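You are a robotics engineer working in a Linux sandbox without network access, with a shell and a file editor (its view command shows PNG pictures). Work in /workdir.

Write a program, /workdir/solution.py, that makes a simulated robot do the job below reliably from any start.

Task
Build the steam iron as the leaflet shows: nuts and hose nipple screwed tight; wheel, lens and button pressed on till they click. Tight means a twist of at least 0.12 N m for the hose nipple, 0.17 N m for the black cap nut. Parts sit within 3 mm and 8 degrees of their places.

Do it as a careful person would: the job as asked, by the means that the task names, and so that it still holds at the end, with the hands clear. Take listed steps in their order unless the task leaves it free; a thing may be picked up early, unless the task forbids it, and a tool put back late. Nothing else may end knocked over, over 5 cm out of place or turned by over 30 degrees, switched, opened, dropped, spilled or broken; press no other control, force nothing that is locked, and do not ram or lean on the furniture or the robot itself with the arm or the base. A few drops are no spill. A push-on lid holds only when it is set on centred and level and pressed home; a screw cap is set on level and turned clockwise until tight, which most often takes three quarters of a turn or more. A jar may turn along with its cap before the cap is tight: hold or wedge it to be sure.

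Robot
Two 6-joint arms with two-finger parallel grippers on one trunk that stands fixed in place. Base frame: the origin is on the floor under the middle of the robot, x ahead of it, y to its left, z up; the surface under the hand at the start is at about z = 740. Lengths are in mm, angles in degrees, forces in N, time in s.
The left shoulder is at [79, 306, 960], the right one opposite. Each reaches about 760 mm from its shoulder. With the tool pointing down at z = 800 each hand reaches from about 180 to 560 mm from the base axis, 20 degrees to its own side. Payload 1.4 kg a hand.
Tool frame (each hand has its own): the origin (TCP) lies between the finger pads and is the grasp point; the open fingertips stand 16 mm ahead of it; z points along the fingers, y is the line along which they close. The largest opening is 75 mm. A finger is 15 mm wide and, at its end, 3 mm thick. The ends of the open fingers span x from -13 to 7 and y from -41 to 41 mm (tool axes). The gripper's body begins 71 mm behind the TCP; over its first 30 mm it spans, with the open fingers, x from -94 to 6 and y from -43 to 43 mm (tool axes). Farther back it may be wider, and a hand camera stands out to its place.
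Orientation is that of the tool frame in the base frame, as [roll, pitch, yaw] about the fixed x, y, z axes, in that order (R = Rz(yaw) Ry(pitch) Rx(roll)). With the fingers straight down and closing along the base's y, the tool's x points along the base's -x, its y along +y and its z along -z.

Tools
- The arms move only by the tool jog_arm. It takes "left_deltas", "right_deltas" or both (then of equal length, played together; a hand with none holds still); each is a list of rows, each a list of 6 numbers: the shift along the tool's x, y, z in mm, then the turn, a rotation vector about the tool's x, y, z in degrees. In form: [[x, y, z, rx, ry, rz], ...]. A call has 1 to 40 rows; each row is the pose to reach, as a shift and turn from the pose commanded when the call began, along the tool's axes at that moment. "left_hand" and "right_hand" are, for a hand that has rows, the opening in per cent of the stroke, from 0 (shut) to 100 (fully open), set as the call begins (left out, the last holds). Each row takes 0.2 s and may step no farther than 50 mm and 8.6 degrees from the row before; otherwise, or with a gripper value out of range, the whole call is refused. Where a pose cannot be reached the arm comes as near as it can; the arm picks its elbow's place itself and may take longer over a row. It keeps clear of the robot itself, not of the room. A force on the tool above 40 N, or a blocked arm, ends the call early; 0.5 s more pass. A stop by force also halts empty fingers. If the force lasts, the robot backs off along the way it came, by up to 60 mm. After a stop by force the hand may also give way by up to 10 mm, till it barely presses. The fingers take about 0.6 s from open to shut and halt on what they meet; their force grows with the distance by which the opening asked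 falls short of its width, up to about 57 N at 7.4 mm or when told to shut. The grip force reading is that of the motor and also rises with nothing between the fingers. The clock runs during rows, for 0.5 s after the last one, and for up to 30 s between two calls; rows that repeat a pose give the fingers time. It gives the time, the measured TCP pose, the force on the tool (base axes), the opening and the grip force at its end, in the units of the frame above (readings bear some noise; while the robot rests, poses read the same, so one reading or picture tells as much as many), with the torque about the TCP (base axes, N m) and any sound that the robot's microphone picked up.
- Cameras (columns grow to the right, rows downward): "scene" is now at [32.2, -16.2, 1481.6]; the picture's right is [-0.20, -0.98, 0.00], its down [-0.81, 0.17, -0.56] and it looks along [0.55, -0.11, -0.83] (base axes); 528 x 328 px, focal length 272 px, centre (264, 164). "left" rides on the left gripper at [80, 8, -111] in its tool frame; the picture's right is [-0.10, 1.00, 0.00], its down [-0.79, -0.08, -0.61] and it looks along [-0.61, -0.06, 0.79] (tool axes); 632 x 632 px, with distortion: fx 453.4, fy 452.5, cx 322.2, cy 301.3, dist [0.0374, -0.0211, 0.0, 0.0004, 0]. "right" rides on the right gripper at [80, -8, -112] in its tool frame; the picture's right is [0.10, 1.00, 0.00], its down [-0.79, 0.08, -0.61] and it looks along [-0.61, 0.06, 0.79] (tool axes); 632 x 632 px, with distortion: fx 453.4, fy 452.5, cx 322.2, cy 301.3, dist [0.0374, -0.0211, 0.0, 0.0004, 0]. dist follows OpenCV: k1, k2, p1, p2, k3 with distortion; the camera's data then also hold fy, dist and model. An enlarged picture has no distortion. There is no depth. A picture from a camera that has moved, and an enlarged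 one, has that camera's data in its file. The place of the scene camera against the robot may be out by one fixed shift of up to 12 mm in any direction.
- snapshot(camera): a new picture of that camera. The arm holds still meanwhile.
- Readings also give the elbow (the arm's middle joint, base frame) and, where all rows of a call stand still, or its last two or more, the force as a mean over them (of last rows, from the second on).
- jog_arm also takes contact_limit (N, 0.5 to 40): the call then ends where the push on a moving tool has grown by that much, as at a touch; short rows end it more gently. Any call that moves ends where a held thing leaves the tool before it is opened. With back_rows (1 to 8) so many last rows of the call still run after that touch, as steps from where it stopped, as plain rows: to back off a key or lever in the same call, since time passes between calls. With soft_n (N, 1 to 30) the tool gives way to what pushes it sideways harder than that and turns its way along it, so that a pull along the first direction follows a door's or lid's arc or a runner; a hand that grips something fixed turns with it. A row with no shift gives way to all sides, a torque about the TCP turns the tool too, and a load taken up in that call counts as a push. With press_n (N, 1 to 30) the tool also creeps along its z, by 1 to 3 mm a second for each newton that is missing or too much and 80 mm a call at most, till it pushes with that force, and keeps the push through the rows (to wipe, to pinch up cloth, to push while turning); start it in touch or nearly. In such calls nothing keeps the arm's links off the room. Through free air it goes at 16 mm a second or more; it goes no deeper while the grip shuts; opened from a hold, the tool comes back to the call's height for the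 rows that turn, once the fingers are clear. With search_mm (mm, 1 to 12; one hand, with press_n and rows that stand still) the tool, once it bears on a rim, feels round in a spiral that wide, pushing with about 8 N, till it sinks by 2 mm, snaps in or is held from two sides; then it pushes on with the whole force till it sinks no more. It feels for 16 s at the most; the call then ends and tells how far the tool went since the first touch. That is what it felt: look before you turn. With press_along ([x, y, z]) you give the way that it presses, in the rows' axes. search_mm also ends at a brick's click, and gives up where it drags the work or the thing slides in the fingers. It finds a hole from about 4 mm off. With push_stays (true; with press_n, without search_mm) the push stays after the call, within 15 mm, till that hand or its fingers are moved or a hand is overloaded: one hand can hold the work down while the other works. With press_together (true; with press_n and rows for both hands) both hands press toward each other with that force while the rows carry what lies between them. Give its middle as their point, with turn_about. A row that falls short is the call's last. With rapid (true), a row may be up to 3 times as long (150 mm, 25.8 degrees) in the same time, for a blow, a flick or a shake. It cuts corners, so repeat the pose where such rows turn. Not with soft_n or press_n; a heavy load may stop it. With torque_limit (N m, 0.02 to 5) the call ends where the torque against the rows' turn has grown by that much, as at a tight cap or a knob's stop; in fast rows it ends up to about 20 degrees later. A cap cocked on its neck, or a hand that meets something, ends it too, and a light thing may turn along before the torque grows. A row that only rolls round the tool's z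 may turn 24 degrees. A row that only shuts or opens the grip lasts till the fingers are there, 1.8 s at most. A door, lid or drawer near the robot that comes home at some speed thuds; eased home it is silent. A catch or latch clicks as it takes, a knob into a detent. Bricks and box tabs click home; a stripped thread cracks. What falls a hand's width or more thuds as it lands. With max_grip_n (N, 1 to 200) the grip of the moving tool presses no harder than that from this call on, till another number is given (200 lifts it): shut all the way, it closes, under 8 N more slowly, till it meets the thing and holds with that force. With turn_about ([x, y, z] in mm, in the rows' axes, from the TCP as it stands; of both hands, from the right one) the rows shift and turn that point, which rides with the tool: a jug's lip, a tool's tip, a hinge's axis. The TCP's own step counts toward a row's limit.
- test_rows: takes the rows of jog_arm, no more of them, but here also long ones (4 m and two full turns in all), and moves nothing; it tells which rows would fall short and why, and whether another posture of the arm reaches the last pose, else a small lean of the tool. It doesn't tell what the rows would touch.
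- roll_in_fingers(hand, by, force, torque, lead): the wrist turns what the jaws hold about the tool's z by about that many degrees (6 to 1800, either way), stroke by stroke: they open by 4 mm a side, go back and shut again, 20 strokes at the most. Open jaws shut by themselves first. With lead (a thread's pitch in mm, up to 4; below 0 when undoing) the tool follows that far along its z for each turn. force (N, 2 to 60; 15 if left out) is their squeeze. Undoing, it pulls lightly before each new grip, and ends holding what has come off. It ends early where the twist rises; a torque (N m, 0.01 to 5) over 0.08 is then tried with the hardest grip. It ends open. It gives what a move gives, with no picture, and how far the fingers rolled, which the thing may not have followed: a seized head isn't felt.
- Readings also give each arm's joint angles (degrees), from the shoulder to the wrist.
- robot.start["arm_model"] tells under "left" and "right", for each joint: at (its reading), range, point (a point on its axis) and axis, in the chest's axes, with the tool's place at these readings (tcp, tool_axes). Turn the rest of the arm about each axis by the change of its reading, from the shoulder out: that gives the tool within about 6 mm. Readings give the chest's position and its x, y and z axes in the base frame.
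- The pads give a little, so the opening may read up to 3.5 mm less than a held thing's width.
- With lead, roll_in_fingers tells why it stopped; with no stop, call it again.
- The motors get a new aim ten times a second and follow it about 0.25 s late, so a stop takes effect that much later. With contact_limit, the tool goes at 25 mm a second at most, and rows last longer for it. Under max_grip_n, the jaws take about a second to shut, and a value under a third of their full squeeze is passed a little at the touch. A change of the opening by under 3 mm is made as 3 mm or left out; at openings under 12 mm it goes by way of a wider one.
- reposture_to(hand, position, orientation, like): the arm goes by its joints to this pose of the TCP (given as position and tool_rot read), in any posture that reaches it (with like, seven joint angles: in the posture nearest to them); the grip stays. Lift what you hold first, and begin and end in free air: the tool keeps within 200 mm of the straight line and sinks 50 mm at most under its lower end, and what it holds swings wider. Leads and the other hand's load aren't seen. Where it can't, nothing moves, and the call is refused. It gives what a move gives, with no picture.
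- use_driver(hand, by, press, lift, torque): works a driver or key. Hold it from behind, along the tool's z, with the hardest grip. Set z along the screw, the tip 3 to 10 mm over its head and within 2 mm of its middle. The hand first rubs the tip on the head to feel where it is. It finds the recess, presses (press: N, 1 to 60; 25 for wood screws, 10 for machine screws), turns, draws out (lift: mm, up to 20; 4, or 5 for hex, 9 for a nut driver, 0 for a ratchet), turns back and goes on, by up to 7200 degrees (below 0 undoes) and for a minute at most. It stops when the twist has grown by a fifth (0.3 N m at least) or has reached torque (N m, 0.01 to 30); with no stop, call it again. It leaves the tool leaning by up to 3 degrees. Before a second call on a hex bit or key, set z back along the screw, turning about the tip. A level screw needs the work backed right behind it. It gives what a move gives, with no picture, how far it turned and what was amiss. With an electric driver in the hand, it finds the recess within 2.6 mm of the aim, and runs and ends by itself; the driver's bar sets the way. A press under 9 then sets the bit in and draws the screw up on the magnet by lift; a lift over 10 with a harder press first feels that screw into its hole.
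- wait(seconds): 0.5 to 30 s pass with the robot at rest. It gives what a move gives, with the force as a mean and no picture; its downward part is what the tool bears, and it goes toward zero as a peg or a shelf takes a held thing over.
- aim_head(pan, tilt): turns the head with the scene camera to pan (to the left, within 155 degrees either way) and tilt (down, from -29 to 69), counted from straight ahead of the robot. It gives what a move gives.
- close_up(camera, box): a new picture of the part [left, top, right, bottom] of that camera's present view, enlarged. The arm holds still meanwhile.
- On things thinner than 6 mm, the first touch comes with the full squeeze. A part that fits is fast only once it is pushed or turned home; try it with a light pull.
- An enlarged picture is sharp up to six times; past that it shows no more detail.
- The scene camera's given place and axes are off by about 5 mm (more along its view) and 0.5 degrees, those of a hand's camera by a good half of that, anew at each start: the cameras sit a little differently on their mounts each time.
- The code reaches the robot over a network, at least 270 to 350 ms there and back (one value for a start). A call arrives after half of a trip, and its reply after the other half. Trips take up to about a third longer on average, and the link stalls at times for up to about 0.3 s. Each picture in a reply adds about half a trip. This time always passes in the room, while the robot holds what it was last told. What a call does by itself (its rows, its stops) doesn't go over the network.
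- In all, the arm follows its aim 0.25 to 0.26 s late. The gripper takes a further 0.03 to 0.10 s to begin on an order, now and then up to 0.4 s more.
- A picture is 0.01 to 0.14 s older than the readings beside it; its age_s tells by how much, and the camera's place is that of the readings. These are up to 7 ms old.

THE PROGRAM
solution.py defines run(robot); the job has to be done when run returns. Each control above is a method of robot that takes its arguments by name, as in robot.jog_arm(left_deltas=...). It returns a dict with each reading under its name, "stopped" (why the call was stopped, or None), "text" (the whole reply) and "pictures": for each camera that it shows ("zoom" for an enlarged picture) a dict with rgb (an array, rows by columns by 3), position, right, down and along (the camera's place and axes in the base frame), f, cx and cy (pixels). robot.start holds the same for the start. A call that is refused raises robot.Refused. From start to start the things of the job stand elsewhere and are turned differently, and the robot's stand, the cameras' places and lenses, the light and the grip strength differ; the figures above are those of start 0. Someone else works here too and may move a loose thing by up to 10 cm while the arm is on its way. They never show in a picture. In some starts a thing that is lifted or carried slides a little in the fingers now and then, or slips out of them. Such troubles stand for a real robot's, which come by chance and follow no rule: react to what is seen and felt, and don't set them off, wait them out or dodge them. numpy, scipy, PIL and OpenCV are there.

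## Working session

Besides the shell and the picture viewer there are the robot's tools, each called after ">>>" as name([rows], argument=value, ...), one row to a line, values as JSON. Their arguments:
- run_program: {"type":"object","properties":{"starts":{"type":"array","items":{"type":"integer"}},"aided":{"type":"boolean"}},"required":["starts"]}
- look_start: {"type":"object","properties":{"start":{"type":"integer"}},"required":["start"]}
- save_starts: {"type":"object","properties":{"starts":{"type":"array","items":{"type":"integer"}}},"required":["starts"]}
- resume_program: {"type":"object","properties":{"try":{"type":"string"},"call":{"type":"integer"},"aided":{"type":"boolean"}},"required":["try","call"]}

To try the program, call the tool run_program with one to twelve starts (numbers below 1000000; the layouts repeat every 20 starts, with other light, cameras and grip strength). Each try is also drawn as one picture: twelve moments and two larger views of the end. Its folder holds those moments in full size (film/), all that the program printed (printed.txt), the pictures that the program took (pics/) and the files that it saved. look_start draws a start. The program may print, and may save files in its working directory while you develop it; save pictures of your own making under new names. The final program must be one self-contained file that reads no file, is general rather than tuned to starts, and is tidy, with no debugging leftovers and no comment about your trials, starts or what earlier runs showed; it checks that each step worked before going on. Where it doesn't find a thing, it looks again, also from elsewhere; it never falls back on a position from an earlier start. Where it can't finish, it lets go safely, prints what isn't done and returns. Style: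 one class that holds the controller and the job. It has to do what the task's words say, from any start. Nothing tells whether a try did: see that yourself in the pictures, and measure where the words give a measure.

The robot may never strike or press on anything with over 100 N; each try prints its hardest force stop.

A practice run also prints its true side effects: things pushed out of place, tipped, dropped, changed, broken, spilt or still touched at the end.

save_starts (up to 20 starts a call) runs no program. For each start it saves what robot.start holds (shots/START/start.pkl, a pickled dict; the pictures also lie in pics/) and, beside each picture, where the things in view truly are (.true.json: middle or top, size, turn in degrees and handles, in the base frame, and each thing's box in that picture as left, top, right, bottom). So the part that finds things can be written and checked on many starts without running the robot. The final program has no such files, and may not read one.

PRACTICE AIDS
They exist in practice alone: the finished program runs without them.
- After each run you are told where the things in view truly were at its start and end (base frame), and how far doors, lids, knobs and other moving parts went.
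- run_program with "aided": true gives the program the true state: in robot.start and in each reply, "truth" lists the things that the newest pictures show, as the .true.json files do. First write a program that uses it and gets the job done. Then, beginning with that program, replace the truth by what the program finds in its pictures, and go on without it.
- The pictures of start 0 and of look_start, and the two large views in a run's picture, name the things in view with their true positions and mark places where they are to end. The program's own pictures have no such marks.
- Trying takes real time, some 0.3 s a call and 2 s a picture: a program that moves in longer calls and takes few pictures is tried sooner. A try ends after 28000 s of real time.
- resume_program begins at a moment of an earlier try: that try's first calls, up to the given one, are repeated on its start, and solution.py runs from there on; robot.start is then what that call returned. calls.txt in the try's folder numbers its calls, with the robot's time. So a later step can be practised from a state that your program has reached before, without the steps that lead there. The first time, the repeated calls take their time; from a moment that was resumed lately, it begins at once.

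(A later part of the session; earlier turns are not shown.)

```bash
cd /workdir && cat src/d_gripper.py src/e_parts.py src/g_plan.py
```

```text
# ----------------------------------------------------------------------------- the gripper (tool frame)

def finger_outline(width):
    """The contours of both fingers as their own camera sees them."""
    fingers = []
    for s in (1, -1):
        outer = [(6.5, s * (width / 2 + y), z) for y, z in ((22.2, -48), (14.7, -30), (7.2, -12), (5.1, 0), (2.5, 14.5))]
        inner = [(x, s * width / 2, z) for x, z in ((6.5, 14.5), (-4.5, 15.5), (-14, 6), (-22, -5), (-30, -18), (-39, -32))]
        fingers.append(wire(outer + inner))
    return join(*fingers)


def cuboid(xs, ys, zs):
    return np.array([(x, y, z) for x in xs for y in ys for z in zs], float)


@functools.lru_cache(None)
def gripper_shape(width):
    """The solids of fingers, carriage, body, wrist and camera."""
    sections = ((15.5, -5, 2.5), (0, -18, 5.2), (-12, -26, 7.3), (-50, -56, 23), (-66, -94, 23))
    hulls = [np.vstack([cuboid((x, 6.5), (s * width / 2, s * (width / 2 + y)), (z,)) for z, x, y in pair])
             for s in (1, -1) for pair in zip(sections, sections[1:])]
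    hulls += [cuboid((-94, 6.5), (-width / 2 - 10, width / 2 + 10), (-63, -75)), cuboid((-94, 6.5), (-44, 44), (-71, -101)),
              np.vstack([circle(35, z, 10, -HAND[0]) for z in (-101, -270)]),
              cuboid((-15, 85), (-15, 15), (-114, -140)), cuboid((67, 108), (-23, 23), (-100, -142))]
    return dict(make_shape(hulls=hulls), skin=np.vstack(hulls), margin=1.0)


# ----------------------------------------------------------------------------- the parts
# Each part stands on z = 0. The long ones have their origin between the studs and x towards the heel.

TABLE, TRAY_FLOOR, TRAY_RIM = 740.0, 744.0, 756.0
STUD_X, STUD_TOP = 47.5, 141.6
SOLE_TOP, PAD_TOP, PLATE_TOP, STRIP_TOP, POST_TOP, HANDLE_TOP = 14.0, 23.0, 31.0, 59.8, 104.8, 126.8
FUSE_X, LENS_X, BUTTON_X, STUB = -25.9, -70.4, -74.3, (66.6, 34.8)


def hull_outline(nose, corner, heel, half_widths):
    return mirrored([(nose, 0)] + list(zip((-100, -80, -60, -40, -20, 0, 20, 45, 70, corner, heel), half_widths)))


def stud_holes(r, z):
    return join(ring(r, z, -STUD_X), ring(r, z, STUD_X))


def soleplate_shape():
    outline = hull_outline(-115.7, 87.6, 91.4, (12.8, 26.5, 37.3, 45.5, 50.9, 54.0, 54.9, 54.5, 53.5, 52.0, 48.1))
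    pad = mirrored([(-40.5 - 21.3 * np.cos(a), 21.3 * np.sin(a)) for a in np.linspace(0, np.pi / 2, 5)] + [(57.9, 21.3)])
    stud = [(2.9, PAD_TOP), (2.9, 120.0), (2.9, STUD_TOP - 0.9), (2.0, STUD_TOP)]
    return join(slab(outline, 2.0, SOLE_TOP), slab(pad, SOLE_TOP, PAD_TOP, False),
                *(lathe(stud, x, creases=(0, 1, 3)) for x in (-STUD_X, STUD_X)))


def element_shape():
    bend = [(-40.5 - 27.75 * np.sin(a), 27.75 * np.cos(a), 3.9) for a in np.linspace(0, np.pi, 9)]
    tube = [(60, 27.75, 3.9), *bend, (60, -27.75, 3.9)]
    return join(*(rod(a, b, 4.0) for a, b in zip(tube, tube[1:])), block(60, 75.8, 33, 0, 18.7),
                *(lathe([(2.9, 18.7), (2.9, 21.1)], 68, y) for y in (-22, 22)))


def cover_shape():
    outline = hull_outline(-111.0, 84.9, 88.7, (9.3, 23.0, 33.6, 42.5, 48.0, 51.1, 52.1, 51.6, 50.7, 49.4, 45.6))
    label = raised([(7.5, -42.9), (67.4, -42.9), (67.4, -27.1), (7.5, -27.1)], 35.5)
    return join(slab(outline, 0, 35.5, False), block(-79.2, 77.3, 18.85, 35.5, 45.3), wire(label, True),
                stud_holes(3.8, 45.3), ring(5.85, 45.3), lathe([(4, 45.3), (4, 50.2), (2.9, 51.4)], LENS_X),
                lathe([(7.7, 35.5), (7.7, 45.8), (3.85, 45.8), (3.85, 53.5), (3, 54.6)], *STUB, creases=(0, 1, 2, 4)))


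SHAPES = {
    'soleplate': soleplate_shape(),
    'element': element_shape(),
    'plate': join(block(-57.35, 57.35, 25.85, 0.3, 7.8), stud_holes(3.5, 7.8), ring(6.5, 7.8, FUSE_X), ring(12.95, 7.8)),
    'cover': cover_shape(),
    'handle': join(bar(-85.4, 67.3, 13.9, 22, 4.6), stud_holes(3.5, 22), lathe([(4, 22), (4, 27), (3.1, 28)], BUTTON_X)),
    'fuse': lathe([(5.9, 0.6), (5.9, 4), (5.7, 4), (5.7, 16.8), (5.9, 16.8), (5.9, 19.7), (5, 20.9)], creases=(0, 1, 4, 5, 6)),
    'thermostat': lathe([(12.45, 0), (12.45, 5.5), (12.45, 18.6), (11.6, 19.4), (4.5, 19.4), (4.5, 36.8), (3, 36.8),
                         (3, 44), (2, 45)], creases=(0, 1, 2, 4, 5, 8)),
    'spacer': join(lathe([(8, 0), (8, 15.5)]), ring(3.5, 14.8)),
    'wheel': join(lathe([(15.5, 0), (15.5, 12.3), (14.7, 13.7)]), ring(9.85, 14)),
    'lens': lathe([(7, 0), (7, 10.8), (5, 12.9)]),
    'nipple': join(lathe([(10.1, 0), (10.1, 12), (5.15, 12), (5.15, 21), (6.2, 22), (6.2, 26.9), (4.6, 28.6)],
                         creases=(0, 1, 2, 4, 5, 6)), ring(2.1, 28.6)),
    'post': join(lathe([(8.45, 0), (8.45, 45)]), ring(3.5, 44.5)),
    'washer': join(lathe([(9.3, 0), (9.3, 2.6)]), ring(3.5, 2.6)),
    'nut': lathe([(11.2, 0), (11.2, 15.6), (8.5, 18.2)]),
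    'button': lathe([(7.7, 0), (7.7, 11), (5.75, 13)]),
}


# ----------------------------------------------------------------------------- the job and the ways to hold its parts

IRON = 'soleplate'

# In the leaflet's order: part, its seat on the soleplate, the height at which its foot meets its guide, how it ends.
STEPS = (
    ('element', (0, 0, SOLE_TOP), PAD_TOP, 'lay'),
    ('plate', (0, 0, PAD_TOP), STUD_TOP, 'slide'),
    ('fuse', (FUSE_X, 0, PAD_TOP), PLATE_TOP, 'push'),
    ('thermostat', (0, 0, PAD_TOP), PLATE_TOP, 'lay'),
    ('spacer', (-STUD_X, 0, PLATE_TOP), STUD_TOP, 'slide'),
    ('spacer', (STUD_X, 0, PLATE_TOP), STUD_TOP, 'slide'),
    ('cover', (0, 0, STRIP_TOP - 45.3), STUD_TOP - 33, 'slide'),
    ('wheel', (0, 0, STRIP_TOP + 1), PAD_TOP + 45, 'snap'),
    ('lens', (LENS_X, 0, STRIP_TOP), STRIP_TOP + 6, 'snap'),
    ('nipple', (*STUB, STRIP_TOP), STRIP_TOP + 9.2, 'screw'),
    ('post', (-STUD_X, 0, STRIP_TOP), STUD_TOP, 'slide'),
    ('post', (STUD_X, 0, STRIP_TOP), STUD_TOP, 'slide'),
    ('handle', (0, 0, POST_TOP), STUD_TOP, 'slide'),
    ('washer', (-STUD_X, 0, HANDLE_TOP), STUD_TOP, 'slide'),
    ('washer', (STUD_X, 0, HANDLE_TOP), STUD_TOP, 'slide'),
    ('nut', (-STUD_X, 0, HANDLE_TOP + 2.8), STUD_TOP, 'screw'),
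    ('nut', (STUD_X, 0, HANDLE_TOP + 2.8), STUD_TOP, 'screw'),
    ('button', (BUTTON_X, 0, HANDLE_TOP), HANDLE_TOP + 6, 'snap'),
)
KINDS = [step[0] for step in STEPS]
TIGHT = {'nipple': 0.12, 'nut': 0.17}

# The parts whose seat moves with another part than the soleplate.
GUIDES = {'fuse': 'plate', 'thermostat': 'plate', 'wheel': 'thermostat', 'lens': 'cover', 'nipple': 'cover', 'button': 'handle'}

# Where a part is gripped: x, y and the height of the fingertips; the tool's yaws in the part's frame; the width held.
GRIPS = {
    'soleplate': [((x, 0, z), range(0, 360, 15), 5.8) for x in (-STUD_X, STUD_X) for z in (70, 100, 131)],
    'element': [((68, 21, 11), (90,), 15.8), ((68, -21, 11), (-90,), 15.8), ((68, 0, 5), (0, 180), 66)],
    'plate': [((x, 0, 2), (0, 180), 51.7) for x in (-32, 0, 32)],
    'cover': [((x, 0, 37.5), (0, 180), 37.7) for x in (-25, 0, 25)] + [((*STUB, 46.5), (-78, -64, -50, 102, 116, 130), 7.7)],
    'handle': [((x, 0, 6), (0, 180), 27.8) for x in (-25, 0, 25)],
    'fuse': [((0, 0, 11), (0,), 11.6)],
    'thermostat': [((0, 0, 26), (0,), 9), ((0, 0, 38), (0,), 6)],
    'spacer': [((0, 0, 5), (0,), 16)],
    'wheel': [((0, 0, 4), (0,), 31)],
    'lens': [((0, 0, 3), (0,), 14)],
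    'nipple': [((0, 0, 2.5), (0,), 20.2)],
    'post': [((0, 0, 20), (0,), 16.9)],
    'washer': [((0, 0, -3), (0,), 18.6)],
    'nut': [((0, 0, 3), (0,), 22.4)],
    'button': [((0, 0, 3), (0,), 15.4)],
}
TILTS = (0, -13, 13, 24, 35, 44, 50, 55)
PAD = np.array([0.0, 0.0, 9.0])
WORKROOM = make_shape(hulls=[cuboid((-120, 100), (-60, 60), (0, 220))])
ROBOT = make_shape(hulls=[cuboid((100, 172), (-450, 450), (TABLE, 925))])


def kind_of(name):
    return name.split()[0]


@functools.lru_cache(None)
def holds(kind):
    """The tool poses in a part's frame by which it can be held: with widths, costs and whether they hold it firmly."""
    found = []
    for ((x, y, z), yaws, width), tilt in itertools.product(GRIPS[kind], TILTS):
        for yaw in np.radians(yaws):
            T = tool_pose((0, 0, 0), yaw, np.radians(tilt)) @ pose(-PAD)
            tip = apply(T, gripper_shape(0)['skin'][:8])[:, 2].min()
            cost, firm = (tilt / 20) ** 2 + (width < 8) + 5 * (width > 60), abs(y) < 25
            if kind == IRON:
                cost, firm = cost + 8 * np.cos(yaw) ** 2 + z / 60, abs(np.cos(yaw)) < 0.4 and z < 120
            elif not firm:
                cost += 12 * abs(np.sin(yaw - np.radians(116)))
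            elif kind != 'element':
                cost += abs(x) / 50
            found.append((pose((x, y, z - tip)) @ T, width, cost + 4 * (not firm), firm))
    return [np.array(column) for column in zip(*found)]


# The hold by which the element's loop points straight ahead, and where a part lies when the loop draws it.
RAKE = np.abs(holds('element')[0][:, 0, 2] + np.sin(np.radians(44))).argmin()
LOOP_X, LOOP_SLACK = -40.5, 11.3


def spins(kind):
    """The turns about its axis that leave a part the same."""
    return np.array([level((0, 0, 0), yaw) for yaw in np.radians([0] if kind in LONG else range(0, 360, 15))])


def solid_world(bodies):
    """Joins (shape, pose) pairs to one shape in their common frame."""
    solids = [(normals @ T[:3, :3].T, offsets - normals @ T[:3, :3].T @ T[:3, 3], apply(T, centre), radius)
              for shape, T in bodies for normals, offsets, centre, radius in shape['solids']]
    return {'skin': np.vstack([apply(T, shape['skin']) for shape, T in bodies]), 'solids': solids}


def distance(solids, points, limit):
    """How far points stay outside of convex solids, up to limit; negative within them."""
    if len(points):
        centres, radii = (np.array([solid[k] for solid in solids]) for k in (2, 3))
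        near = cdist(centres, points) < radii[:, None] + limit
        for k in np.flatnonzero(near.any(1)):
            limit = min(limit, (points[near[k]] @ solids[k][0].T + solids[k][1]).max(1).min())
    return limit


def clearance(shape, T, world, limit):
    points, skin = apply(T, shape['skin']), world['skin']
    skin = skin[((skin > points.min(0) - limit) & (skin < points.max(0) + limit)).all(1)]
    return distance(world['solids'], points, distance(shape['solids'], apply(inverse(T), skin), limit))


def crowding(T, width, world, floor):
    """What it costs to have the gripper this near to other things and its body this near to the floor."""
    shape = gripper_shape(round(width))
    if apply(T, shape['skin'][shape['skin'][:, 2] < -30])[:, 2].min() < floor + 10:
        return np.inf
    room = clearance(shape, T, world, 6.0)
    return np.inf if room < 0.8 else 3 * (1 - room / 6) ** 2


def opening_for(width, room):
    return min(width + 2 * room, 75.0)


@functools.lru_cache(None)
def seatings(index):
    """For a step, by hold and spin: the tool's pose on the soleplate, the cost, and the height of letting go."""
    kind, seat, entry, ending = STEPS[index]
    world = solid_world([(SHAPES[IRON], np.eye(4))] + [(SHAPES[step[0]], pose(step[1])) for step in STEPS[:index]])
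    grips, widths, _, firm = holds(kind)
    tools = pose(seat) @ spins(kind) @ grips[:, None]
    costs, drops = np.full(tools.shape[:2], np.inf), np.zeros(tools.shape[:2])
    for k in np.ndindex(costs.shape):
        for drop in (0, 5, 10, 20, 30, 42) if ending == 'slide' else (0,):
            if firm[k[0]] and drop / 12 < costs[k] and drop <= max(entry - seat[2] - 7, 0):
                cost = drop / 12 + crowding(lifted(tools[k], drop), opening_for(widths[k[0]], 3), world, 0)
                if cost < costs[k]:
                    costs[k], drops[k] = cost, drop
    return tools, costs, drops


def carried_doubt(grip, doubt):
    """A covariance about the pads, in the tool's axes, as one of the part that is held by this grip."""
    R, p = grip[:3, :3], apply(grip, PAD)
    move = np.block([[R, np.cross(p, R.T).T], [np.zeros((3, 3)), R]])
    return move @ doubt @ move.T


def longest_run(flags):
    """The slice of the longest stretch of true flags."""
    edges = np.flatnonzero(np.diff(np.r_[0, flags, 0])).reshape(-1, 2)
    return slice(*max(edges, key=np.ptp, default=(0, 0)))
```

```bash
cd /workdir && cat src/f_survey.py src/z_dev.py
```

```text
# ----------------------------------------------------------------------------- finding the parts from above

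MAP_X, MAP_Y = (150.0, 900.0), (-720.0, 720.0)
LONG = ('soleplate', 'cover', 'plate', 'handle', 'element')

# Ranges of log(red / green), log(blue / green) and log brightness, counted from those of the bench.
COLOURS = {
    'table': ((-0.06, 0.06), (-0.06, 0.08), (-1.0, 0.5)),
    'tray': ((-0.15, 0.06), (0.25, 0.6), (-0.7, 0.6)),
    'steel': ((0.14, 0.28), (0.03, 0.18), (-0.4, 0.9)),
    'white': ((0.12, 0.32), (-0.02, 0.17), (0.5, 2.0)),
    'dark': ((0.12, 0.3), (0.05, 0.24), (-3.0, -0.3)),
    'black': ((-0.08, 0.26), (0.08, 0.45), (-3.0, -0.8)),
    'red': ((1.05, 3.0), (-0.4, 0.5), (-1.5, 0.6)),
    'brown': ((0.55, 1.0), (-0.16, 0.12), (-1.0, 0.2)),
    'copper': ((0.52, 0.8), (-0.4, -0.12), (-0.6, 0.7)),
    'cork': ((0.4, 0.54), (-0.42, -0.22), (-0.3, 0.7)),
    'yellow': ((0.3, 0.6), (-3.5, -1.1), (-0.35, 0.8)),
    'brass': ((0.15, 0.75), (-3.0, -0.5), (-2.0, -0.4)),
    'green': ((-0.8, -0.3), (-0.5, -0.12), (-1.3, 0.3)),
}


def spots(xs, ys, z):
    return cuboid(xs, ys, (z,))


def halo(r, height):
    """Points beside a round part that is seen from the side of -x."""
    points = circle(r + 3.5, 0, 12)
    points[points[:, 0] > 1, 2] = height
    return np.vstack([points, spots((0,), (-r - 3.5, r + 3.5), height / 2)])


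def hull_halo(z):
    return raised(hull_outline(-127, 96, 101, (23, 36, 47, 55, 60, 63, 64, 64, 63, 61, 25)), z)


# Where each part shows which colour; the first colour is the one that is sought.
SWATCHES = {
    'soleplate': {'steel': np.vstack([spots((-25, 0, 25, 50, 80), (-44, 44), 13), spots((-102, -90, 83), (0,), 13),
                                      spots((-70,), (-26, 26), 13)]), 'ground': hull_halo(6)},
    'cover': {'dark': spots((-60, -25, 20, 35, 60, 72), (-14, 14), 45), 'ground': hull_halo(20),
              'steel': np.vstack([spots((-45, -20), (-32, 32), 35), spots((5, 25, 45), (40,), 35), spots((-97, -90), (0,), 35)])},
    'plate': {'dark': np.vstack([spots((-53, -26, 0, 26, 53), (-21, 21), 8), spots((20, 26, 32), (0,), 8)]),
              'ground': np.vstack([spots((-50, 0, 50), (-33, 33), 4), spots((-64, 64), (-20, 20), 4), spots((0, FUSE_X), (0,), 6)])},
    'handle': {'cork': spots((-81, -60, -30, 0, 30, 62), (-8, 8), 22),
               'ground': np.vstack([spots((-70, -10, 50), (-24, 24), 11), spots((-96, 78), (-8, 8), 11)])},
    'element': {'copper': np.vstack([spots((-40, -10, 20, 45), (-28, 28), 6), spots((-62,), (-19, 19), 6), [(-70, 0, 6)]]),
                'white': spots((68,), (-29, -10, 10, 29), 19), 'ground': spots((-30, 0, 30), (-40, -15, 15, 40), 2)},
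    'thermostat': {'green': np.array([(-12, 0, 12), (-9, 8, 12), (-9, -8, 12), (-8, 0, 19), (0, 9, 19), (0, -9, 19)]),
                   'ground': halo(12.5, 19)},
    'wheel': {'steel': circle(6, 14, 6), 'dark': circle(12.5, 14, 8), 'ground': halo(15.5, 13)},
    'post': {'black': cuboid((-7,), (-4, 4), (6, 18, 30, 39)), 'dark': circle(6, 45, 6), 'ground': halo(8.5, 45)},
    'nut': {'dark': np.vstack([circle(7, 18, 6), [(0, 0, 18)]]), 'black': spots((-10,), (-4, 4), 7), 'ground': halo(11.2, 16)},
    'nipple': {'brass': np.vstack([circle(7.5, 12, 6), [(-10, 0, 6), (-5, 0, 18)]]), 'ground': halo(10.2, 29)},
    'spacer': {'white': circle(5.8, 15.5, 8), 'ground': halo(8, 15.5)},
    'lens': {'yellow': circle(3.5, 13, 6), 'ground': halo(7, 12)},
    'button': {'red': circle(4, 13, 6), 'ground': halo(7.7, 12)},
    'fuse': {'brown': cuboid((-5.3,), (-2, 2), (8, 12)), 'steel': circle(2, 21, 4), 'ground': halo(6, 21)},
    'washer': {'steel': circle(6.5, 2.6, 10), 'ground': circle(14, 0, 12)},
}


def camera_pose(picture):
    u, _, v = np.linalg.svd(np.c_[picture['right'], picture['down'], picture['along']])
    return pose(picture['position'], u @ v)


def map_points(rows, columns, z=TRAY_FLOOR):
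    return np.stack(np.broadcast_arrays(MAP_X[1] - rows, MAP_Y[1] - columns, z), -1)


def table_map(pictures):
    """Joins head pictures to one that looks straight down, a pixel to a mm at the trays' floor, and gives its camera."""
    eye = camera_pose(pictures[0])[:3, 3]
    floor = map_points(*np.mgrid[:MAP_X[1] - MAP_X[0], :MAP_Y[1] - MAP_Y[0]])
    total, weights = np.zeros(floor.shape, np.float32), np.full(floor.shape[:2], 1e-6, np.float32)
    for picture in pictures:
        local = apply(inverse(camera_pose(picture)), floor)
        uv = local[..., :2] / local[..., 2:] * picture['f'] + [picture['cx'] - 0.5, picture['cy'] - 0.5]
        weight = np.minimum(uv, picture['rgb'].shape[1::-1] - uv - 1).min(2).clip(0, 30)
        total += weight[..., None] * sample(np.asarray(picture['rgb'], np.float32), uv)
        weights += weight
    return ({'rgb': total / weights[..., None], 'f': eye[2] - TRAY_FLOOR, 'cx': MAP_Y[1] - eye[1] + 0.5,
             'cy': MAP_X[1] - eye[0] + 0.5}, pose(eye, np.array([[0, -1, 0], [-1, 0, 0], [0, 0, -1.0]])))


def colour_maps(image):
    """How well each pixel fits each colour, from 0 to 1."""
    logs = np.log(image + 4)
    tone = np.dstack([logs[..., 0] - logs[..., 1], logs[..., 2] - logs[..., 1], logs.mean(2)])
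    tone -= np.median(tone[(tone[..., 0] < -0.1) & (tone[..., 1] < tone[..., 0] + 0.33) & (tone[..., 2] > 3)], 0)

    def match(ranges):
        miss = [np.maximum(np.maximum(low - tone[..., k], tone[..., k] - high), 0) / soft
                for k, ((low, high), soft) in enumerate(zip(ranges, (0.04, 0.05, 0.12)))]
        return np.exp(-sum(m * m for m in miss))

    def smooth(values):
        return cv2.GaussianBlur(cv2.resize(values, None, fx=0.1, fy=0.1, interpolation=cv2.INTER_AREA), (0, 0), 2.5)

    ground = np.maximum(match(COLOURS['table']), match(COLOURS['tray']))
    tone[..., 2] -= cv2.resize(smooth(ground * (tone[..., 2] - 0.05)) / (smooth(ground) + 0.02), ground.shape[::-1])
    maps = {name: match(ranges) for name, ranges in COLOURS.items()}
    return dict(maps, ground=np.maximum(maps['table'], maps['tray']))


def likely_poses(view, camera, colours, kind, z, allowed, count):
    """The best poses, with their scores, at which a part's swatches lie on their colours."""
    swatches = SWATCHES[kind]
    key, points = next(iter(swatches.items()))
    stride, size = (4, 41) if kind in LONG else (1, 7)
    near = cv2.blur(colours[key] * allowed, (size * (2 if kind == 'element' else 1),) * 2) > 0.08
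    rows, columns = (stride * k for k in np.nonzero((near & allowed)[::stride, ::stride]))
    if not len(rows):
        return []
    eye = camera[:3, 3]
    places = eye + (map_points(rows, columns) - eye) * (eye[2] - z - points[0, 2]) / (eye[2] - TRAY_FLOOR)
    places[:, 2] = z
    away = np.arctan2(places[:, 1] - eye[1], places[:, 0] - eye[0])
    yaws = [np.full(len(places), a) for a in np.radians(np.arange(0, 360, 6))] if kind in LONG else [away]
    scores = np.ones((len(yaws), len(places)))
    for score, yaw in zip(scores, yaws):
        for colour, points in swatches.items():
            keep = np.flatnonzero(score > 0.15)
            turned = np.exp(1j * yaw[keep])[:, None] * (points[:, 0] + 1j * points[:, 1])
            world = places[keep, None] + np.stack(np.broadcast_arrays(turned.real, turned.imag, points[:, 2]), -1)
            uv = project(view, camera, world)[0].round().astype(int).clip(0, np.array(allowed.shape[::-1]) - 1)
            score[keep] *= 0.05 + 0.95 * colours[colour][uv[..., 1], uv[..., 0]].mean(1)
    found = []
    while len(found) < count and scores.max() > 0.15:
        k, i = np.unravel_index(scores.argmax(), scores.shape)
        found.append((scores[k, i], level(places[i], yaws[k][i])))
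        alike = np.abs(wrap(np.array(yaws) - yaws[k][i])) < 1.0
        scores[alike & (np.linalg.norm(places - places[i], axis=1) < (40 if kind in LONG else 15))] = 0
    return found


def refined(view, camera, kind, T, score, fitted):
    """Fits a part, with what is fitted to it, to the map; gives the score with the edges' say, and the pose."""
    frames = {'map': (None, camera), kind: (None, T), **{name: (kind, place) for name, place in fitted.items()}}
    shapes = {name: SHAPES[kind_of(name)] for name in [kind, *fitted]}
    sights, doubt = [(view, name) for name in shapes], spread(5, 5, 0, 0, 0, 4) if kind in LONG else spread(3, 3, 0, 0, 0, 0)
    frames, support, _ = fit(frames, shapes, sights, {kind: doubt}, [(view, list(shapes))])
    shares, counts = np.transpose(support)
    return score * (shares @ counts) / max(counts.sum(), 1), frames[kind][1]


def lies_on(mask, points):
    rows, columns = (np.array([MAP_X[1], MAP_Y[1]]) - points[:, :2]).astype(int).T
    return 0 <= min(rows.min(), columns.min()) and rows.max() < len(mask) and columns.max() < mask.shape[1] and mask[rows, columns].all()


def cover_up(mask, view, camera, T, shape):
    """Clears the pixels that a body takes up."""
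    outline = cv2.convexHull(project(view, camera, apply(T, shape['skin']))[0].astype(np.float32))
    cv2.fillConvexPoly(mask, outline.round().astype(np.int32), 0)


def blobs(mask, closing, least):
    """The outlines of the large patches of a mask."""
    mask = cv2.morphologyEx(mask.astype(np.uint8), cv2.MORPH_OPEN, np.ones((3, 3), np.uint8))
    mask = cv2.morphologyEx(mask, cv2.MORPH_CLOSE, np.ones((closing, closing), np.uint8))
    outlines = cv2.findContours(mask, cv2.RETR_EXTERNAL, cv2.CHAIN_APPROX_NONE)[0]
    return [outline[:, 0] for outline in outlines if cv2.contourArea(outline) > least]


TRAY = make_shape(hulls=[cuboid((s * 152, s * 160), (-133, 133), (0, 16)) for s in (1, -1)]
                  + [cuboid((-160, 160), (s * 125, s * 133), (0, 16)) for s in (1, -1)])
RIB_HEIGHT = 8.0
RIB = make_shape(hulls=[cuboid((-12, 12), (-4, 4), (-RIB_HEIGHT, 0))])
LEAFLET = make_shape(hulls=[np.vstack([spots((0, 193), (-215, 215), 0), spots((96,), (-215, 215), 266)])])


def find_trays(colours, eye):
    """The trays' poses, with x along their longer side."""
    poses = []
    for outline in blobs(colours['tray'] > 0.6, 5, 35000):
        corners = map_points(*cv2.boxPoints(cv2.minAreaRect(outline)).T[::-1])
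        corners = eye + (corners - eye) * (eye[2] - TRAY_RIM + 4) / (eye[2] - TRAY_FLOOR)
        side = max(corners[1] - corners[0], corners[2] - corners[1], key=np.linalg.norm)
        poses.append(level([*corners.mean(0)[:2], TABLE], np.arctan2(side[1], side[0])))
    return poses


def near_edge(outline):
    """The middle and the direction, away from the robot, of a patch's edge on the robot's side."""
    lowest = np.zeros(outline[:, 0].max() + 1)
    np.maximum.at(lowest, outline[:, 0], outline[:, 1])
    columns = np.flatnonzero(lowest > np.median(lowest[lowest > 0]) - 45)
    points = map_points(lowest[columns], columns)[:, :2]
    dx, dy, x, y = cv2.fitLine(points.astype(np.float32), cv2.DIST_WELSCH, 0, 0.01, 0.01).ravel()
    middle = np.mean(points[[0, -1], 1])
    return level((x + (middle - y) * dx / dy, middle, TABLE), np.arctan(-dx / dy))


# ---- development only
import pickle, time, traceback
np.set_printoptions(precision=2, suppress=True, linewidth=220)


_make_view, _fit = make_view, fit
LAST = {}


def make_view(picture, frame):
    return dict(_make_view(picture, frame), source={k: v for k, v in picture.items() if k != 'rgb'})


def fit(frames, shapes, sights, free, searches=()):
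    LAST.update(frames=frames, sights=sights, free=free, searches=searches, time=time.time())
    return _fit(frames, shapes, sights, free, searches)


class Dev(IronBuilder):
    pictures = 0
    count = 0
    calls = 0

    def __init__(self, robot):
        self.file = open('log.txt', 'w')
        super().__init__(robot)

    def log(self, *words):
        def show(w):
            if isinstance(w, np.ndarray) and w.shape == (6,):
                return str(np.r_[w[:3], np.degrees(w[3:])])
            return '%.2f' % w if isinstance(w, float) else str(w)
        print('%6.1f c%d' % (self.reading['clock'], self.calls), *map(show, words), file=self.file, flush=True)
        if words[0] in ('check', 'stroke') or words[:2] == ('hover', 'cover'):
            self.truth()

    known = None

    def truth(self):
        things = self.known['things'] if isinstance(self.known, dict) else self.known or []
        for sole in [t for t in things if t['name'] == 'soleplate']:
            back = inverse(level(sole['centre'], np.radians(sole['yaw'])))
            words = ['%s %s z%s t%s y%s' % (t['name'].split()[-1], apply(back, t['centre'])[:2].round(1), [z - 740 for z in t['foot_top_z']], t.get('tilt'), t['yaw'])
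                     for t in things if t is not sole and (np.abs(apply(back, t['centre'])[:2]) < (110, 55)).all()]
            self.log('   truth', sole['centre'], sole['yaw'], ' | '.join(words))

    def call(self, tool, **arguments):
        reply = super().call(tool, **arguments)
        self.calls += 1
        if reply.get('truth'):
            self.known = reply['truth']
        for picture in reply.get('pictures', {}).values():
            picture['index'] = self.pictures
            self.pictures += 1
        if 'left_position' in reply:
            text = [l for l in reply['text'].split('\n') if not l.startswith(('stops so far', 'left_', 'right_', 'clock', 'chest', 'head pan', 'left joints allow', 'right joints allow'))]
            if text and TALK:
                self.log('   text', tool, ' | '.join(text)[:400])
        return reply

    def drive(self, hand, goals, *a, **k):
        reply = super().drive(hand, goals, *a, **k)
        self.log('   drive', hand, len(goals), 'left deg', np.degrees(goals[-1] - self.angles[hand]).round(2).tolist(),
                 'mm', gap(self.read(hand), forward(hand, goals[-1]))[:3], 'F', list(map(float, self.reading[hand + '_ft_force'])), 'w', self.width(hand), 'q', np.degrees(self.angles[hand]).round().astype(int).tolist())
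        return reply

    def note(self, hand, frames, shapes, sights, support, shares):
        self.count += 1
        views = list({id(v): v for v, _ in sights}.values())
        tiles, ids, spent = [], [id(v) for v in views], time.time() - LAST['time']
        pickle.dump(dict(frames=LAST['frames'], free=LAST['free'], hand=hand, width=self.width(hand), names=list(self.shapes), fitted=frames,
                         views=[(v['source'], v['frame']) for v in views], sights=[(ids.index(id(v)), n) for v, n in sights],
                         searches=[(ids.index(id(v)), n) for v, n in LAST['searches'] if id(v) in ids]), open('look%03d.pkl' % self.count, 'wb'))
        for view in views:
            im = np.ascontiguousarray((255 * (view['image'].clip(0, 255) / 255) ** 0.7).astype('u1'))
            for v, name in sights:
                if v is view:
                    edges = model_edges(frames, shapes, view, name)
                    if len(edges[0]):
                        uv, normal, _, _ = edge_geometry(frames, view, name, *edges)
                        o, c = edge_candidates(view, uv, normal, 3)
                        for (u, w), ok in zip(uv, ((np.abs(o) < 1.5) * c).max(1) > 0.05):
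                            cv2.circle(im, (int(u * 16), int(w * 16)), 13, (0, 255, 0) if ok else (255, 0, 255), -1, cv2.LINE_AA, 4)
            tiles.append(np.pad(im, ((0, 632 - im.shape[0]), (0, 0), (0, 0))) if im.shape[0] < 632 else im[:632])
        if tiles:
            cv2.imwrite('look%03d.jpg' % self.count, np.hstack(tiles)[..., ::-1], [1, 85])
        self.log('  look %d' % self.count, '%.1fs' % spent, np.array(shares), hand, 'hand moved', gap(self.frames[hand][1], frames[hand][1]),
                 ' '.join('%s%d:%.2f/%d' % (n[:4], [id(x) for x in views].index(id(v)), s, c) for (v, n), (s, c) in zip(sights, support) if c > 8))
        for name in self.carried(hand):
            self.log('     load moved', gap(frames[hand][1] @ self.frames[name][1], world_pose(frames, name)))

    def choose_station(self):
        t = time.time()
        T = super().choose_station()
        now = self.where(IRON)
        self.log('station', now[:2, 3], np.degrees(yaw_of(now)), '->', T[:2, 3], np.degrees(yaw_of(T)), 'edge', self.edge[0, 3], time.time() - t)
        return T

    def fetch(self, name):
        if FLAT and self.done == 14 and int(self.robot.start['left_position'][0]) % 2 == 0 and not getattr(self, 'flat', 0):
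            self.flat = 1
            self.log('FLAT TEST')
            self.relay(name)
        return super().fetch(name)

    def prepare(self):
        if not self.robot.start['clock']:
            return super().prepare()
        import base64, zlib
        state = min((pickle.loads(zlib.decompress(base64.b64decode(x))) for x in STATES),
                    key=lambda state: np.abs(np.array(state['key']) - [self.reading[h + '_position'] for h in SIDE]).max())
        self.__dict__.update(state)
        self.shapes = {name: SHAPES[kind_of(name)] for name in state['names']}
        self.fixtures = [((ROBOT, TRAY, LEAFLET, RIB)[k], T) for k, T in state['fix']]
        self.known = None
        self.log('resumed', np.array(state['key']) - [self.reading[h + '_position'] for h in SIDE])

    def begin(self):
        index = self.done
        if getattr(self, 'saved', None) != self.calls:
            self.saved = self.calls
            state = {k: v for k, v in self.__dict__.items() if k not in ('robot', 'file', 'shapes', 'fixtures', 'views', 'reading')}
            state['names'] = list(self.shapes)
            state['fix'] = [([ROBOT, TRAY, LEAFLET, RIB].index(s) if 0 else [id(x) for x in (ROBOT, TRAY, LEAFLET, RIB)].index(id(s)), T) for s, T in self.fixtures]
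            state['views'] = {c: {k: v[k] for k in ('f', 'centre', 'frame', 'size')} for c, v in self.views.items()}
            state['key'] = [list(self.reading[h + '_position']) for h in SIDE]
            pickle.dump(state, open('state_%02d_c%d.pkl' % (index, self.calls), 'wb'))
            if index >= STOP_AT:
                raise KeyError('stop')


TALK, STOP_AT, FLAT = True, 99, False


def run(robot):
    job = Dev(robot)
    try:
        job.build()
    except Exception as trouble:
        job.log(traceback.format_exc())
        print('FAILED at step', job.done, repr(trouble)[:150])
```

```bash
cd /workdir && cat src/c_vision.py
```

```text
# ----------------------------------------------------------------------------- fitting shapes to pictures

def world_pose(frames, name):
    """frames maps a name to (parent, pose in the parent); the base frame is None."""
    if name is None:
        return np.eye(4)
    parent, T = frames[name]
    return world_pose(frames, parent) @ T


def lineage(frames, name):
    return [] if name is None else [name] + lineage(frames, frames[name][0])


def make_view(picture, frame):
    """An undistorted picture with its colour gradients; frame names its camera."""
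    f, centre = np.array([picture['f'], picture.get('fy', picture['f'])]), np.array([picture['cx'], picture['cy']]) - 0.5
    image = np.asarray(picture['rgb'], np.float32)
    if 'dist' in picture:
        lens = np.array([[f[0], 0, centre[0]], [0, f[1], centre[1]], [0, 0, 1]])
        maps = cv2.initUndistortRectifyMap(lens, np.asarray(picture['dist'], float), None, lens, image.shape[1::-1], cv2.CV_32FC2)
        image = sample(image, maps[0])
    image = cv2.GaussianBlur(image, (0, 0), 1.0)
    gx, gy = (cv2.Sobel(image, cv2.CV_32F, dx, 1 - dx, scale=1 / 8) for dx in (1, 0))
    noise = float(np.median(np.sqrt((gx * gx).sum(2))))
    return {'frame': frame, 'image': image, 'gx': gx, 'gy': gy, 'floor': max(3.0 * noise, 0.8), 'f': f, 'centre': centre,
            'size': np.array(image.shape[1::-1])}


def project(view, camera, points):
    local = (np.asarray(points, float) - camera[:3, 3]) @ camera[:3, :3]
    return view['centre'] + view['f'] * local[..., :2] / np.maximum(local[..., 2:], 1e-3), local


def sample(image, uv):
    return cv2.remap(image, uv[..., 0].astype(np.float32), uv[..., 1].astype(np.float32), cv2.INTER_LINEAR,
                     borderMode=cv2.BORDER_REPLICATE)


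def outline_of(shape, eye):
    """Points and directions of a shape's creases and of its contours as seen from eye."""
    points, directions = [shape['points']], [shape['directions']]
    for T, (r0, z0), (r1, z1) in shape['cones']:
        e = (eye - T[:3, 3]) @ T[:3, :3]
        cosine = (r0 + (r1 - r0) / (z1 - z0) * (e[2] - z0)) / max(np.hypot(e[0], e[1]), 1e-6)
        if abs(cosine) < 1:
            for angle in np.arctan2(e[1], e[0]) + np.array([-1, 1]) * np.arccos(cosine):
                c, s = np.cos(angle), np.sin(angle)
                p, d = line_samples(*apply(T, [(r0 * c, r0 * s, z0), (r1 * c, r1 * s, z1)]))
                points.append(p)
                directions.append(d)
    return np.vstack(points), np.vstack(directions)


def blocked(shape, eye, points, margin):
    """Which points lie behind one of the shape's convex solids, these grown by margin."""
    hidden = np.zeros(len(points), bool)
    rays = points - eye
    for normals, offsets, centre, radius in shape['solids']:
        along = np.clip(rays @ (centre - eye) / (rays * rays).sum(1), 0, 1)
        near = np.flatnonzero(~hidden & (np.linalg.norm(eye + along[:, None] * rays - centre, axis=1) < radius + margin))
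        if len(near) and (normals @ eye + offsets).max() > margin:
            slope = rays[near] @ normals.T
            t = (margin - offsets - normals @ eye) / np.where(np.abs(slope) < 1e-9, 1e-9, slope)
            hidden[near] = np.where(slope < 0, t, 0).max(1).clip(0) < np.where(slope >= 0, t, 1).min(1).clip(None, 1)
    return hidden


def hidden_points(frames, shapes, eye, points, own=None):
    """Which world points the bodies hide from eye; what may shift against own hides a little more."""
    hidden = np.zeros(len(points), bool)
    for name, shape in shapes.items():
        back = inverse(world_pose(frames, name))
        together = own is not None and lineage(frames, name)[-1] == lineage(frames, own)[-1]
        margin = -0.15 if together else shape['margin']
        hidden[~hidden] = blocked(shape, apply(back, eye), apply(back, points[~hidden]), margin)
    return hidden


def model_edges(frames, shapes, view, name, spacing=5.0):
    """The visible edge samples of a body, thinned out: their points and directions in its own frame."""
    camera, T = world_pose(frames, view['frame']), world_pose(frames, name)
    points, directions = outline_of(shapes[name], apply(inverse(T), camera[:3, 3]))
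    uv, local = project(view, camera, apply(T, points))
    keep = np.flatnonzero((local[:, 2] > 20) & (uv > 4).all(1) & (uv < view['size'] - 5).all(1))
    keep = keep[~hidden_points(frames, shapes, camera[:3, 3], apply(T, points[keep]), name)]
    step = project(view, camera, apply(T, points[keep] + 0.1 * directions[keep]))[0] - uv[keep]
    travelled = np.cumsum(np.minimum(np.linalg.norm(np.diff(uv[keep], axis=0, prepend=0), axis=1), spacing))
    first = np.diff(travelled // spacing, prepend=-1) > 0
    keep = keep[first & (np.linalg.norm(step, axis=1) * local[keep, 2] > 0.03 * view['f'][0])]
    return points[keep], directions[keep]


def edge_geometry(frames, view, name, points, directions):
    """Pixels, pixel normals, world points and the pixel shift along the normal for each mm that a point moves."""
    camera, T = world_pose(frames, view['frame']), world_pose(frames, name)
    world = apply(T, points)
    uv, local = project(view, camera, world)
    tangent = unit(project(view, camera, apply(T, points + 0.1 * directions))[0] - uv)
    normal = np.c_[-tangent[:, 1], tangent[:, 0]]
    scaled = normal * view['f'] / local[:, 2:]
    lever = np.c_[scaled, -(scaled * local[:, :2]).sum(1) / local[:, 2]] @ camera[:3, :3].T
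    return uv, normal, world, lever


def edge_candidates(view, uv, normal, reach):
    """Offsets along each normal at which the picture has an edge of that direction, and how clear it is (0 to 1)."""
    steps = np.arange(-reach - 1.0, reach + 2.0)
    tangent = np.c_[normal[:, 1], -normal[:, 0]]
    line = uv[:, None] + steps[None, :, None] * normal[:, None]
    gx, gy = (sum(sample(view[g], line + k * tangent[:, None]) for k in (-1.5, 0, 1.5)) / 3 for g in ('gx', 'gy'))
    across, along = (np.linalg.norm(gx * v[:, None, None, 0] + gy * v[:, None, None, 1], axis=2)
                     for v in (normal, tangent))
    before, here, after = across[:, :-2], across[:, 1:-1], across[:, 2:]
    peak = (here > before) & (here >= after) & (here > view['floor']) & (along[:, 1:-1] < 0.5 * here)
    offsets = steps[1:-1] + np.where(peak, 0.5 * (before - after) / np.minimum(before - 2 * here + after, -1e-6), 0)
    return offsets, peak * (here - view['floor']) / (here + 2.0 * view['floor'])


def edge_maps(view):
    """Half-size maps of how clear an edge is, for eight directions of its normal."""
    if 'maps' not in view:
        gx, gy = (cv2.resize(view[g], None, fx=0.5, fy=0.5, interpolation=cv2.INTER_AREA) for g in ('gx', 'gy'))
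        xx, xy, yy = (gx * gx).sum(2), (gx * gy).sum(2), (gy * gy).sum(2)
        strength = np.sqrt(xx + yy)
        clear = np.clip(strength - 0.7 * view['floor'], 0, None) / (strength + 2.0 * view['floor'])
        direction = np.arctan2(2 * xy, xx - yy)
        maps = [clear * np.clip(np.cos(direction - k * np.pi / 4), 0, 1) ** 4 for k in range(8)]
        view['maps'] = [cv2.GaussianBlur(m, (0, 0), 0.8) - 0.7 * cv2.GaussianBlur(m, (0, 0), 4.0) for m in maps]
    return view['maps']


def best_shift(view, uv, normal, reach, spins, growths):
    """Shifts, spins and scales the samples till they lie best on edges; gives the score and the pixels moved so."""
    r = int(reach / 2) + 1
    pad = 2 * r + 90
    maps = [np.pad(m, pad) for m in edge_maps(view)]
    stride = len(uv) // 400 + 1
    middle, best = uv.mean(0), (-np.inf, uv)
    distance = np.hypot(*np.mgrid[-r:r + 1, -r:r + 1]) / r
    for spin, growth in itertools.product(spins, growths):
        moved = middle + (1 + growth) * (uv - middle) @ turn(2, spin)[:2, :2].T
        bins = np.round((np.arctan2(normal[:, 1], normal[:, 0]) + spin) * 8 / np.pi).astype(int) % 8
        score = np.zeros((2 * r + 1, 2 * r + 1), np.float32)
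        for k, (u, v) in zip(bins[::stride], np.round((moved[::stride] - 0.5) / 2).astype(int) + pad):
            score += maps[k][v - r:v + r + 1, u - r:u + r + 1]
        score *= (1 - 0.2 * distance ** 2) / len(bins[::stride])
        v, u = np.unravel_index(score.argmax(), score.shape)
        if score[v, u] > best[0]:
            best = (score[v, u], moved + 2.0 * np.array([u - r, v - r]))
    return best


def edge_jacobian(frames, free, view, name, world, lever):
    """How the samples move along their normals with the twists of the free frames."""
    J = np.zeros((len(world), 6 * len(free)))
    for k, frame in enumerate(free):
        sign = (frame in lineage(frames, name)) - (frame in lineage(frames, view['frame']))
        if sign:
            T = world_pose(frames, frame)
            J[:, 6 * k:6 * k + 6] = sign * np.c_[lever @ T[:3, :3], np.cross(world - T[:3, 3], lever) @ T[:3, :3]]
    return J


def spread(*sizes):
    """A covariance from three spreads in mm and three in degrees."""
    return np.diag(np.r_[sizes[:3], np.radians(sizes[3:])] ** 2 + 1e-10)


# The widths within which an edge counts, in pixels and in mm, narrowing from round to round.
ROUNDS = ((6.0, 0.8), (3.5, 0.5), (2.0, 0.2), (1.2, 0.08))


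def fit(frames, shapes, sights, free, searches=()):
    """Moves the free frames so that the bodies' edges lie on those of the pictures.

    sights lists (view, body); free maps a frame to the covariance of its present pose, in its own axes;
    searches lists (view, bodies) that are first matched as a whole, one after the other, as far as they are unsure.
    Gives the new frames, the share and number of samples on an edge for each sight, and the new covariances.
    """
    start, frames = frames, dict(frames)
    prior = block_diag(*(np.linalg.inv(doubt) for doubt in free.values()))
    state, doubt = np.zeros(len(prior)), np.linalg.inv(prior)

    def solve(rows):
        H, g = prior, -prior @ state
        for J, target, weight in rows:
            H = H + J.T @ (J * weight[:, None])
            g = g + J.T @ (target * weight)
        return np.linalg.solve(H, g), np.linalg.inv(H)

    def advance(step):
        state[:] += step
        for k, frame in enumerate(free):
            frames[frame] = (start[frame][0], start[frame][1] @ twist_pose(state[6 * k:6 * k + 6]))

    def linearise(view, name, edges):
        uv, normal, world, lever = edge_geometry(frames, view, name, *edges)
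        return uv, normal, edge_jacobian(frames, free, view, name, world, lever), np.linalg.norm(lever, axis=1)

    goals = {}
    for view, names in searches:
        seen = [(name, model_edges(frames, shapes, view, name)) for name in names]
        if sum(len(edges[0]) for _, edges in seen) <= 12:
            continue
        uv, normal, J, _ = map(np.concatenate, zip(*(linearise(view, name, edges) for name, edges in seen)))
        arm = uv - uv.mean(0)
        plane = np.c_[normal, arm[:, 0] * normal[:, 1] - arm[:, 1] * normal[:, 0], (arm * normal).sum(1)]
        moves = np.linalg.solve(plane.T @ plane + np.diag([1, 1, 1e4, 1e4]), plane.T @ J)
        unsure = 3 * np.sqrt(np.diag(moves @ doubt @ moves.T))
        steps = np.arange(-6, 7) / np.linalg.norm(arm, axis=1).max() * 4
        score, moved = best_shift(view, uv, normal, np.clip(unsure[:2].max(), 8, 130),
                                  steps[np.abs(steps) <= unsure[2]], steps[np.abs(steps) <= min(0.8 * unsure[3], 0.15)])
        if score < 0.05:
            continue
        for (name, edges), goal in zip(seen, np.split(moved, np.cumsum([len(edges[0]) for _, edges in seen]))):
            goals[id(view), name] = (view, name, edges, goal, min(20 / len(uv), 0.5) / (1 if len(names) == 1 else 10))
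        for _ in range(2):
            rows = []
            for seen_in, name, edges, goal, weight in goals.values():
                uv, normal, J, scale = linearise(seen_in, name, edges)
                rows.append((J, ((goal - uv) * normal).sum(1), weight / (9 + scale ** 2)))
            step, doubt = solve(rows)
            advance(step)

    for pixels, mm in ROUNDS:
        seen = [model_edges(frames, shapes, view, name) for view, name in sights]
        for _ in range(4):
            found = []
            for (view, name), edges in zip(sights, seen):
                uv, normal, J, scale = linearise(view, name, edges)
                width = np.hypot(pixels, mm * scale)
                candidates = edge_candidates(view, uv, normal, int(2.5 * width.max()) + 2) if len(uv) else (J, J)
                found.append((J, *candidates, width, scale))
            step = np.zeros(len(state))
            for _ in range(3):
                rows, support = [], []
                for J, offsets, clarity, width, scale in found:
                    match = clarity * np.exp(-0.5 * ((offsets - (J @ step)[:, None]) / width[:, None]) ** 2)
                    total = match.sum(1)
                    share = total / (total + 0.12)
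                    target = (match * offsets).sum(1) / np.maximum(total, 1e-9)
                    rows.append((J, target, share / (0.4 * width ** 2 + (0.2 * scale) ** 2)))
                    support.append((float(share.mean()) if len(share) else 0.0, len(share)))
                step, doubt = solve(rows)
            advance(step)
            if all(np.abs(J @ step / width).max(initial=0) < 0.3 for J, _, _, width, _ in found):
                break
    return frames, support, {frame: doubt[6 * k:6 * k + 6, 6 * k:6 * k + 6] for k, frame in enumerate(free)}


def share_found(frames, sights, support, body):
    """How much of the outline of a body, with all that it bears, lies on edges in the picture that shows it best."""
    totals = {}
    for (view, name), (share, count) in zip(sights, support):
        if body in lineage(frames, name):
            totals[id(view)] = totals.get(id(view), 0) + np.array([share * count, count])
    return max((found / count for found, count in totals.values() if count > 14), default=0.0)
```

```bash
cd /workdir; ls dev; ls runs/017_start9 | head -20
```

```text
D.pkl
D2.pkl
cal_elem.py
cal_finger.py
cal_parts.py
cal_sole.py
calib.py
common.py
dims.py
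finger.py
kin.py
lib.py
maps.pkl
mk_maps.py
mock.py
mont.py
offline.py
play.py
play2.py
play3.py
play4.py
rect.py
replay.py
sag.py
show.py
stats.py
t_survey.py
calls.txt
film
film.png
log.txt
look001.jpg
look001.pkl
look002.jpg
look002.pkl
look003.jpg
look003.pkl
look004.jpg
look004.pkl
look005.jpg
look005.pkl
look006.jpg
look006.pkl
look007.jpg
look007.pkl
look008.jpg
look008.pkl
```

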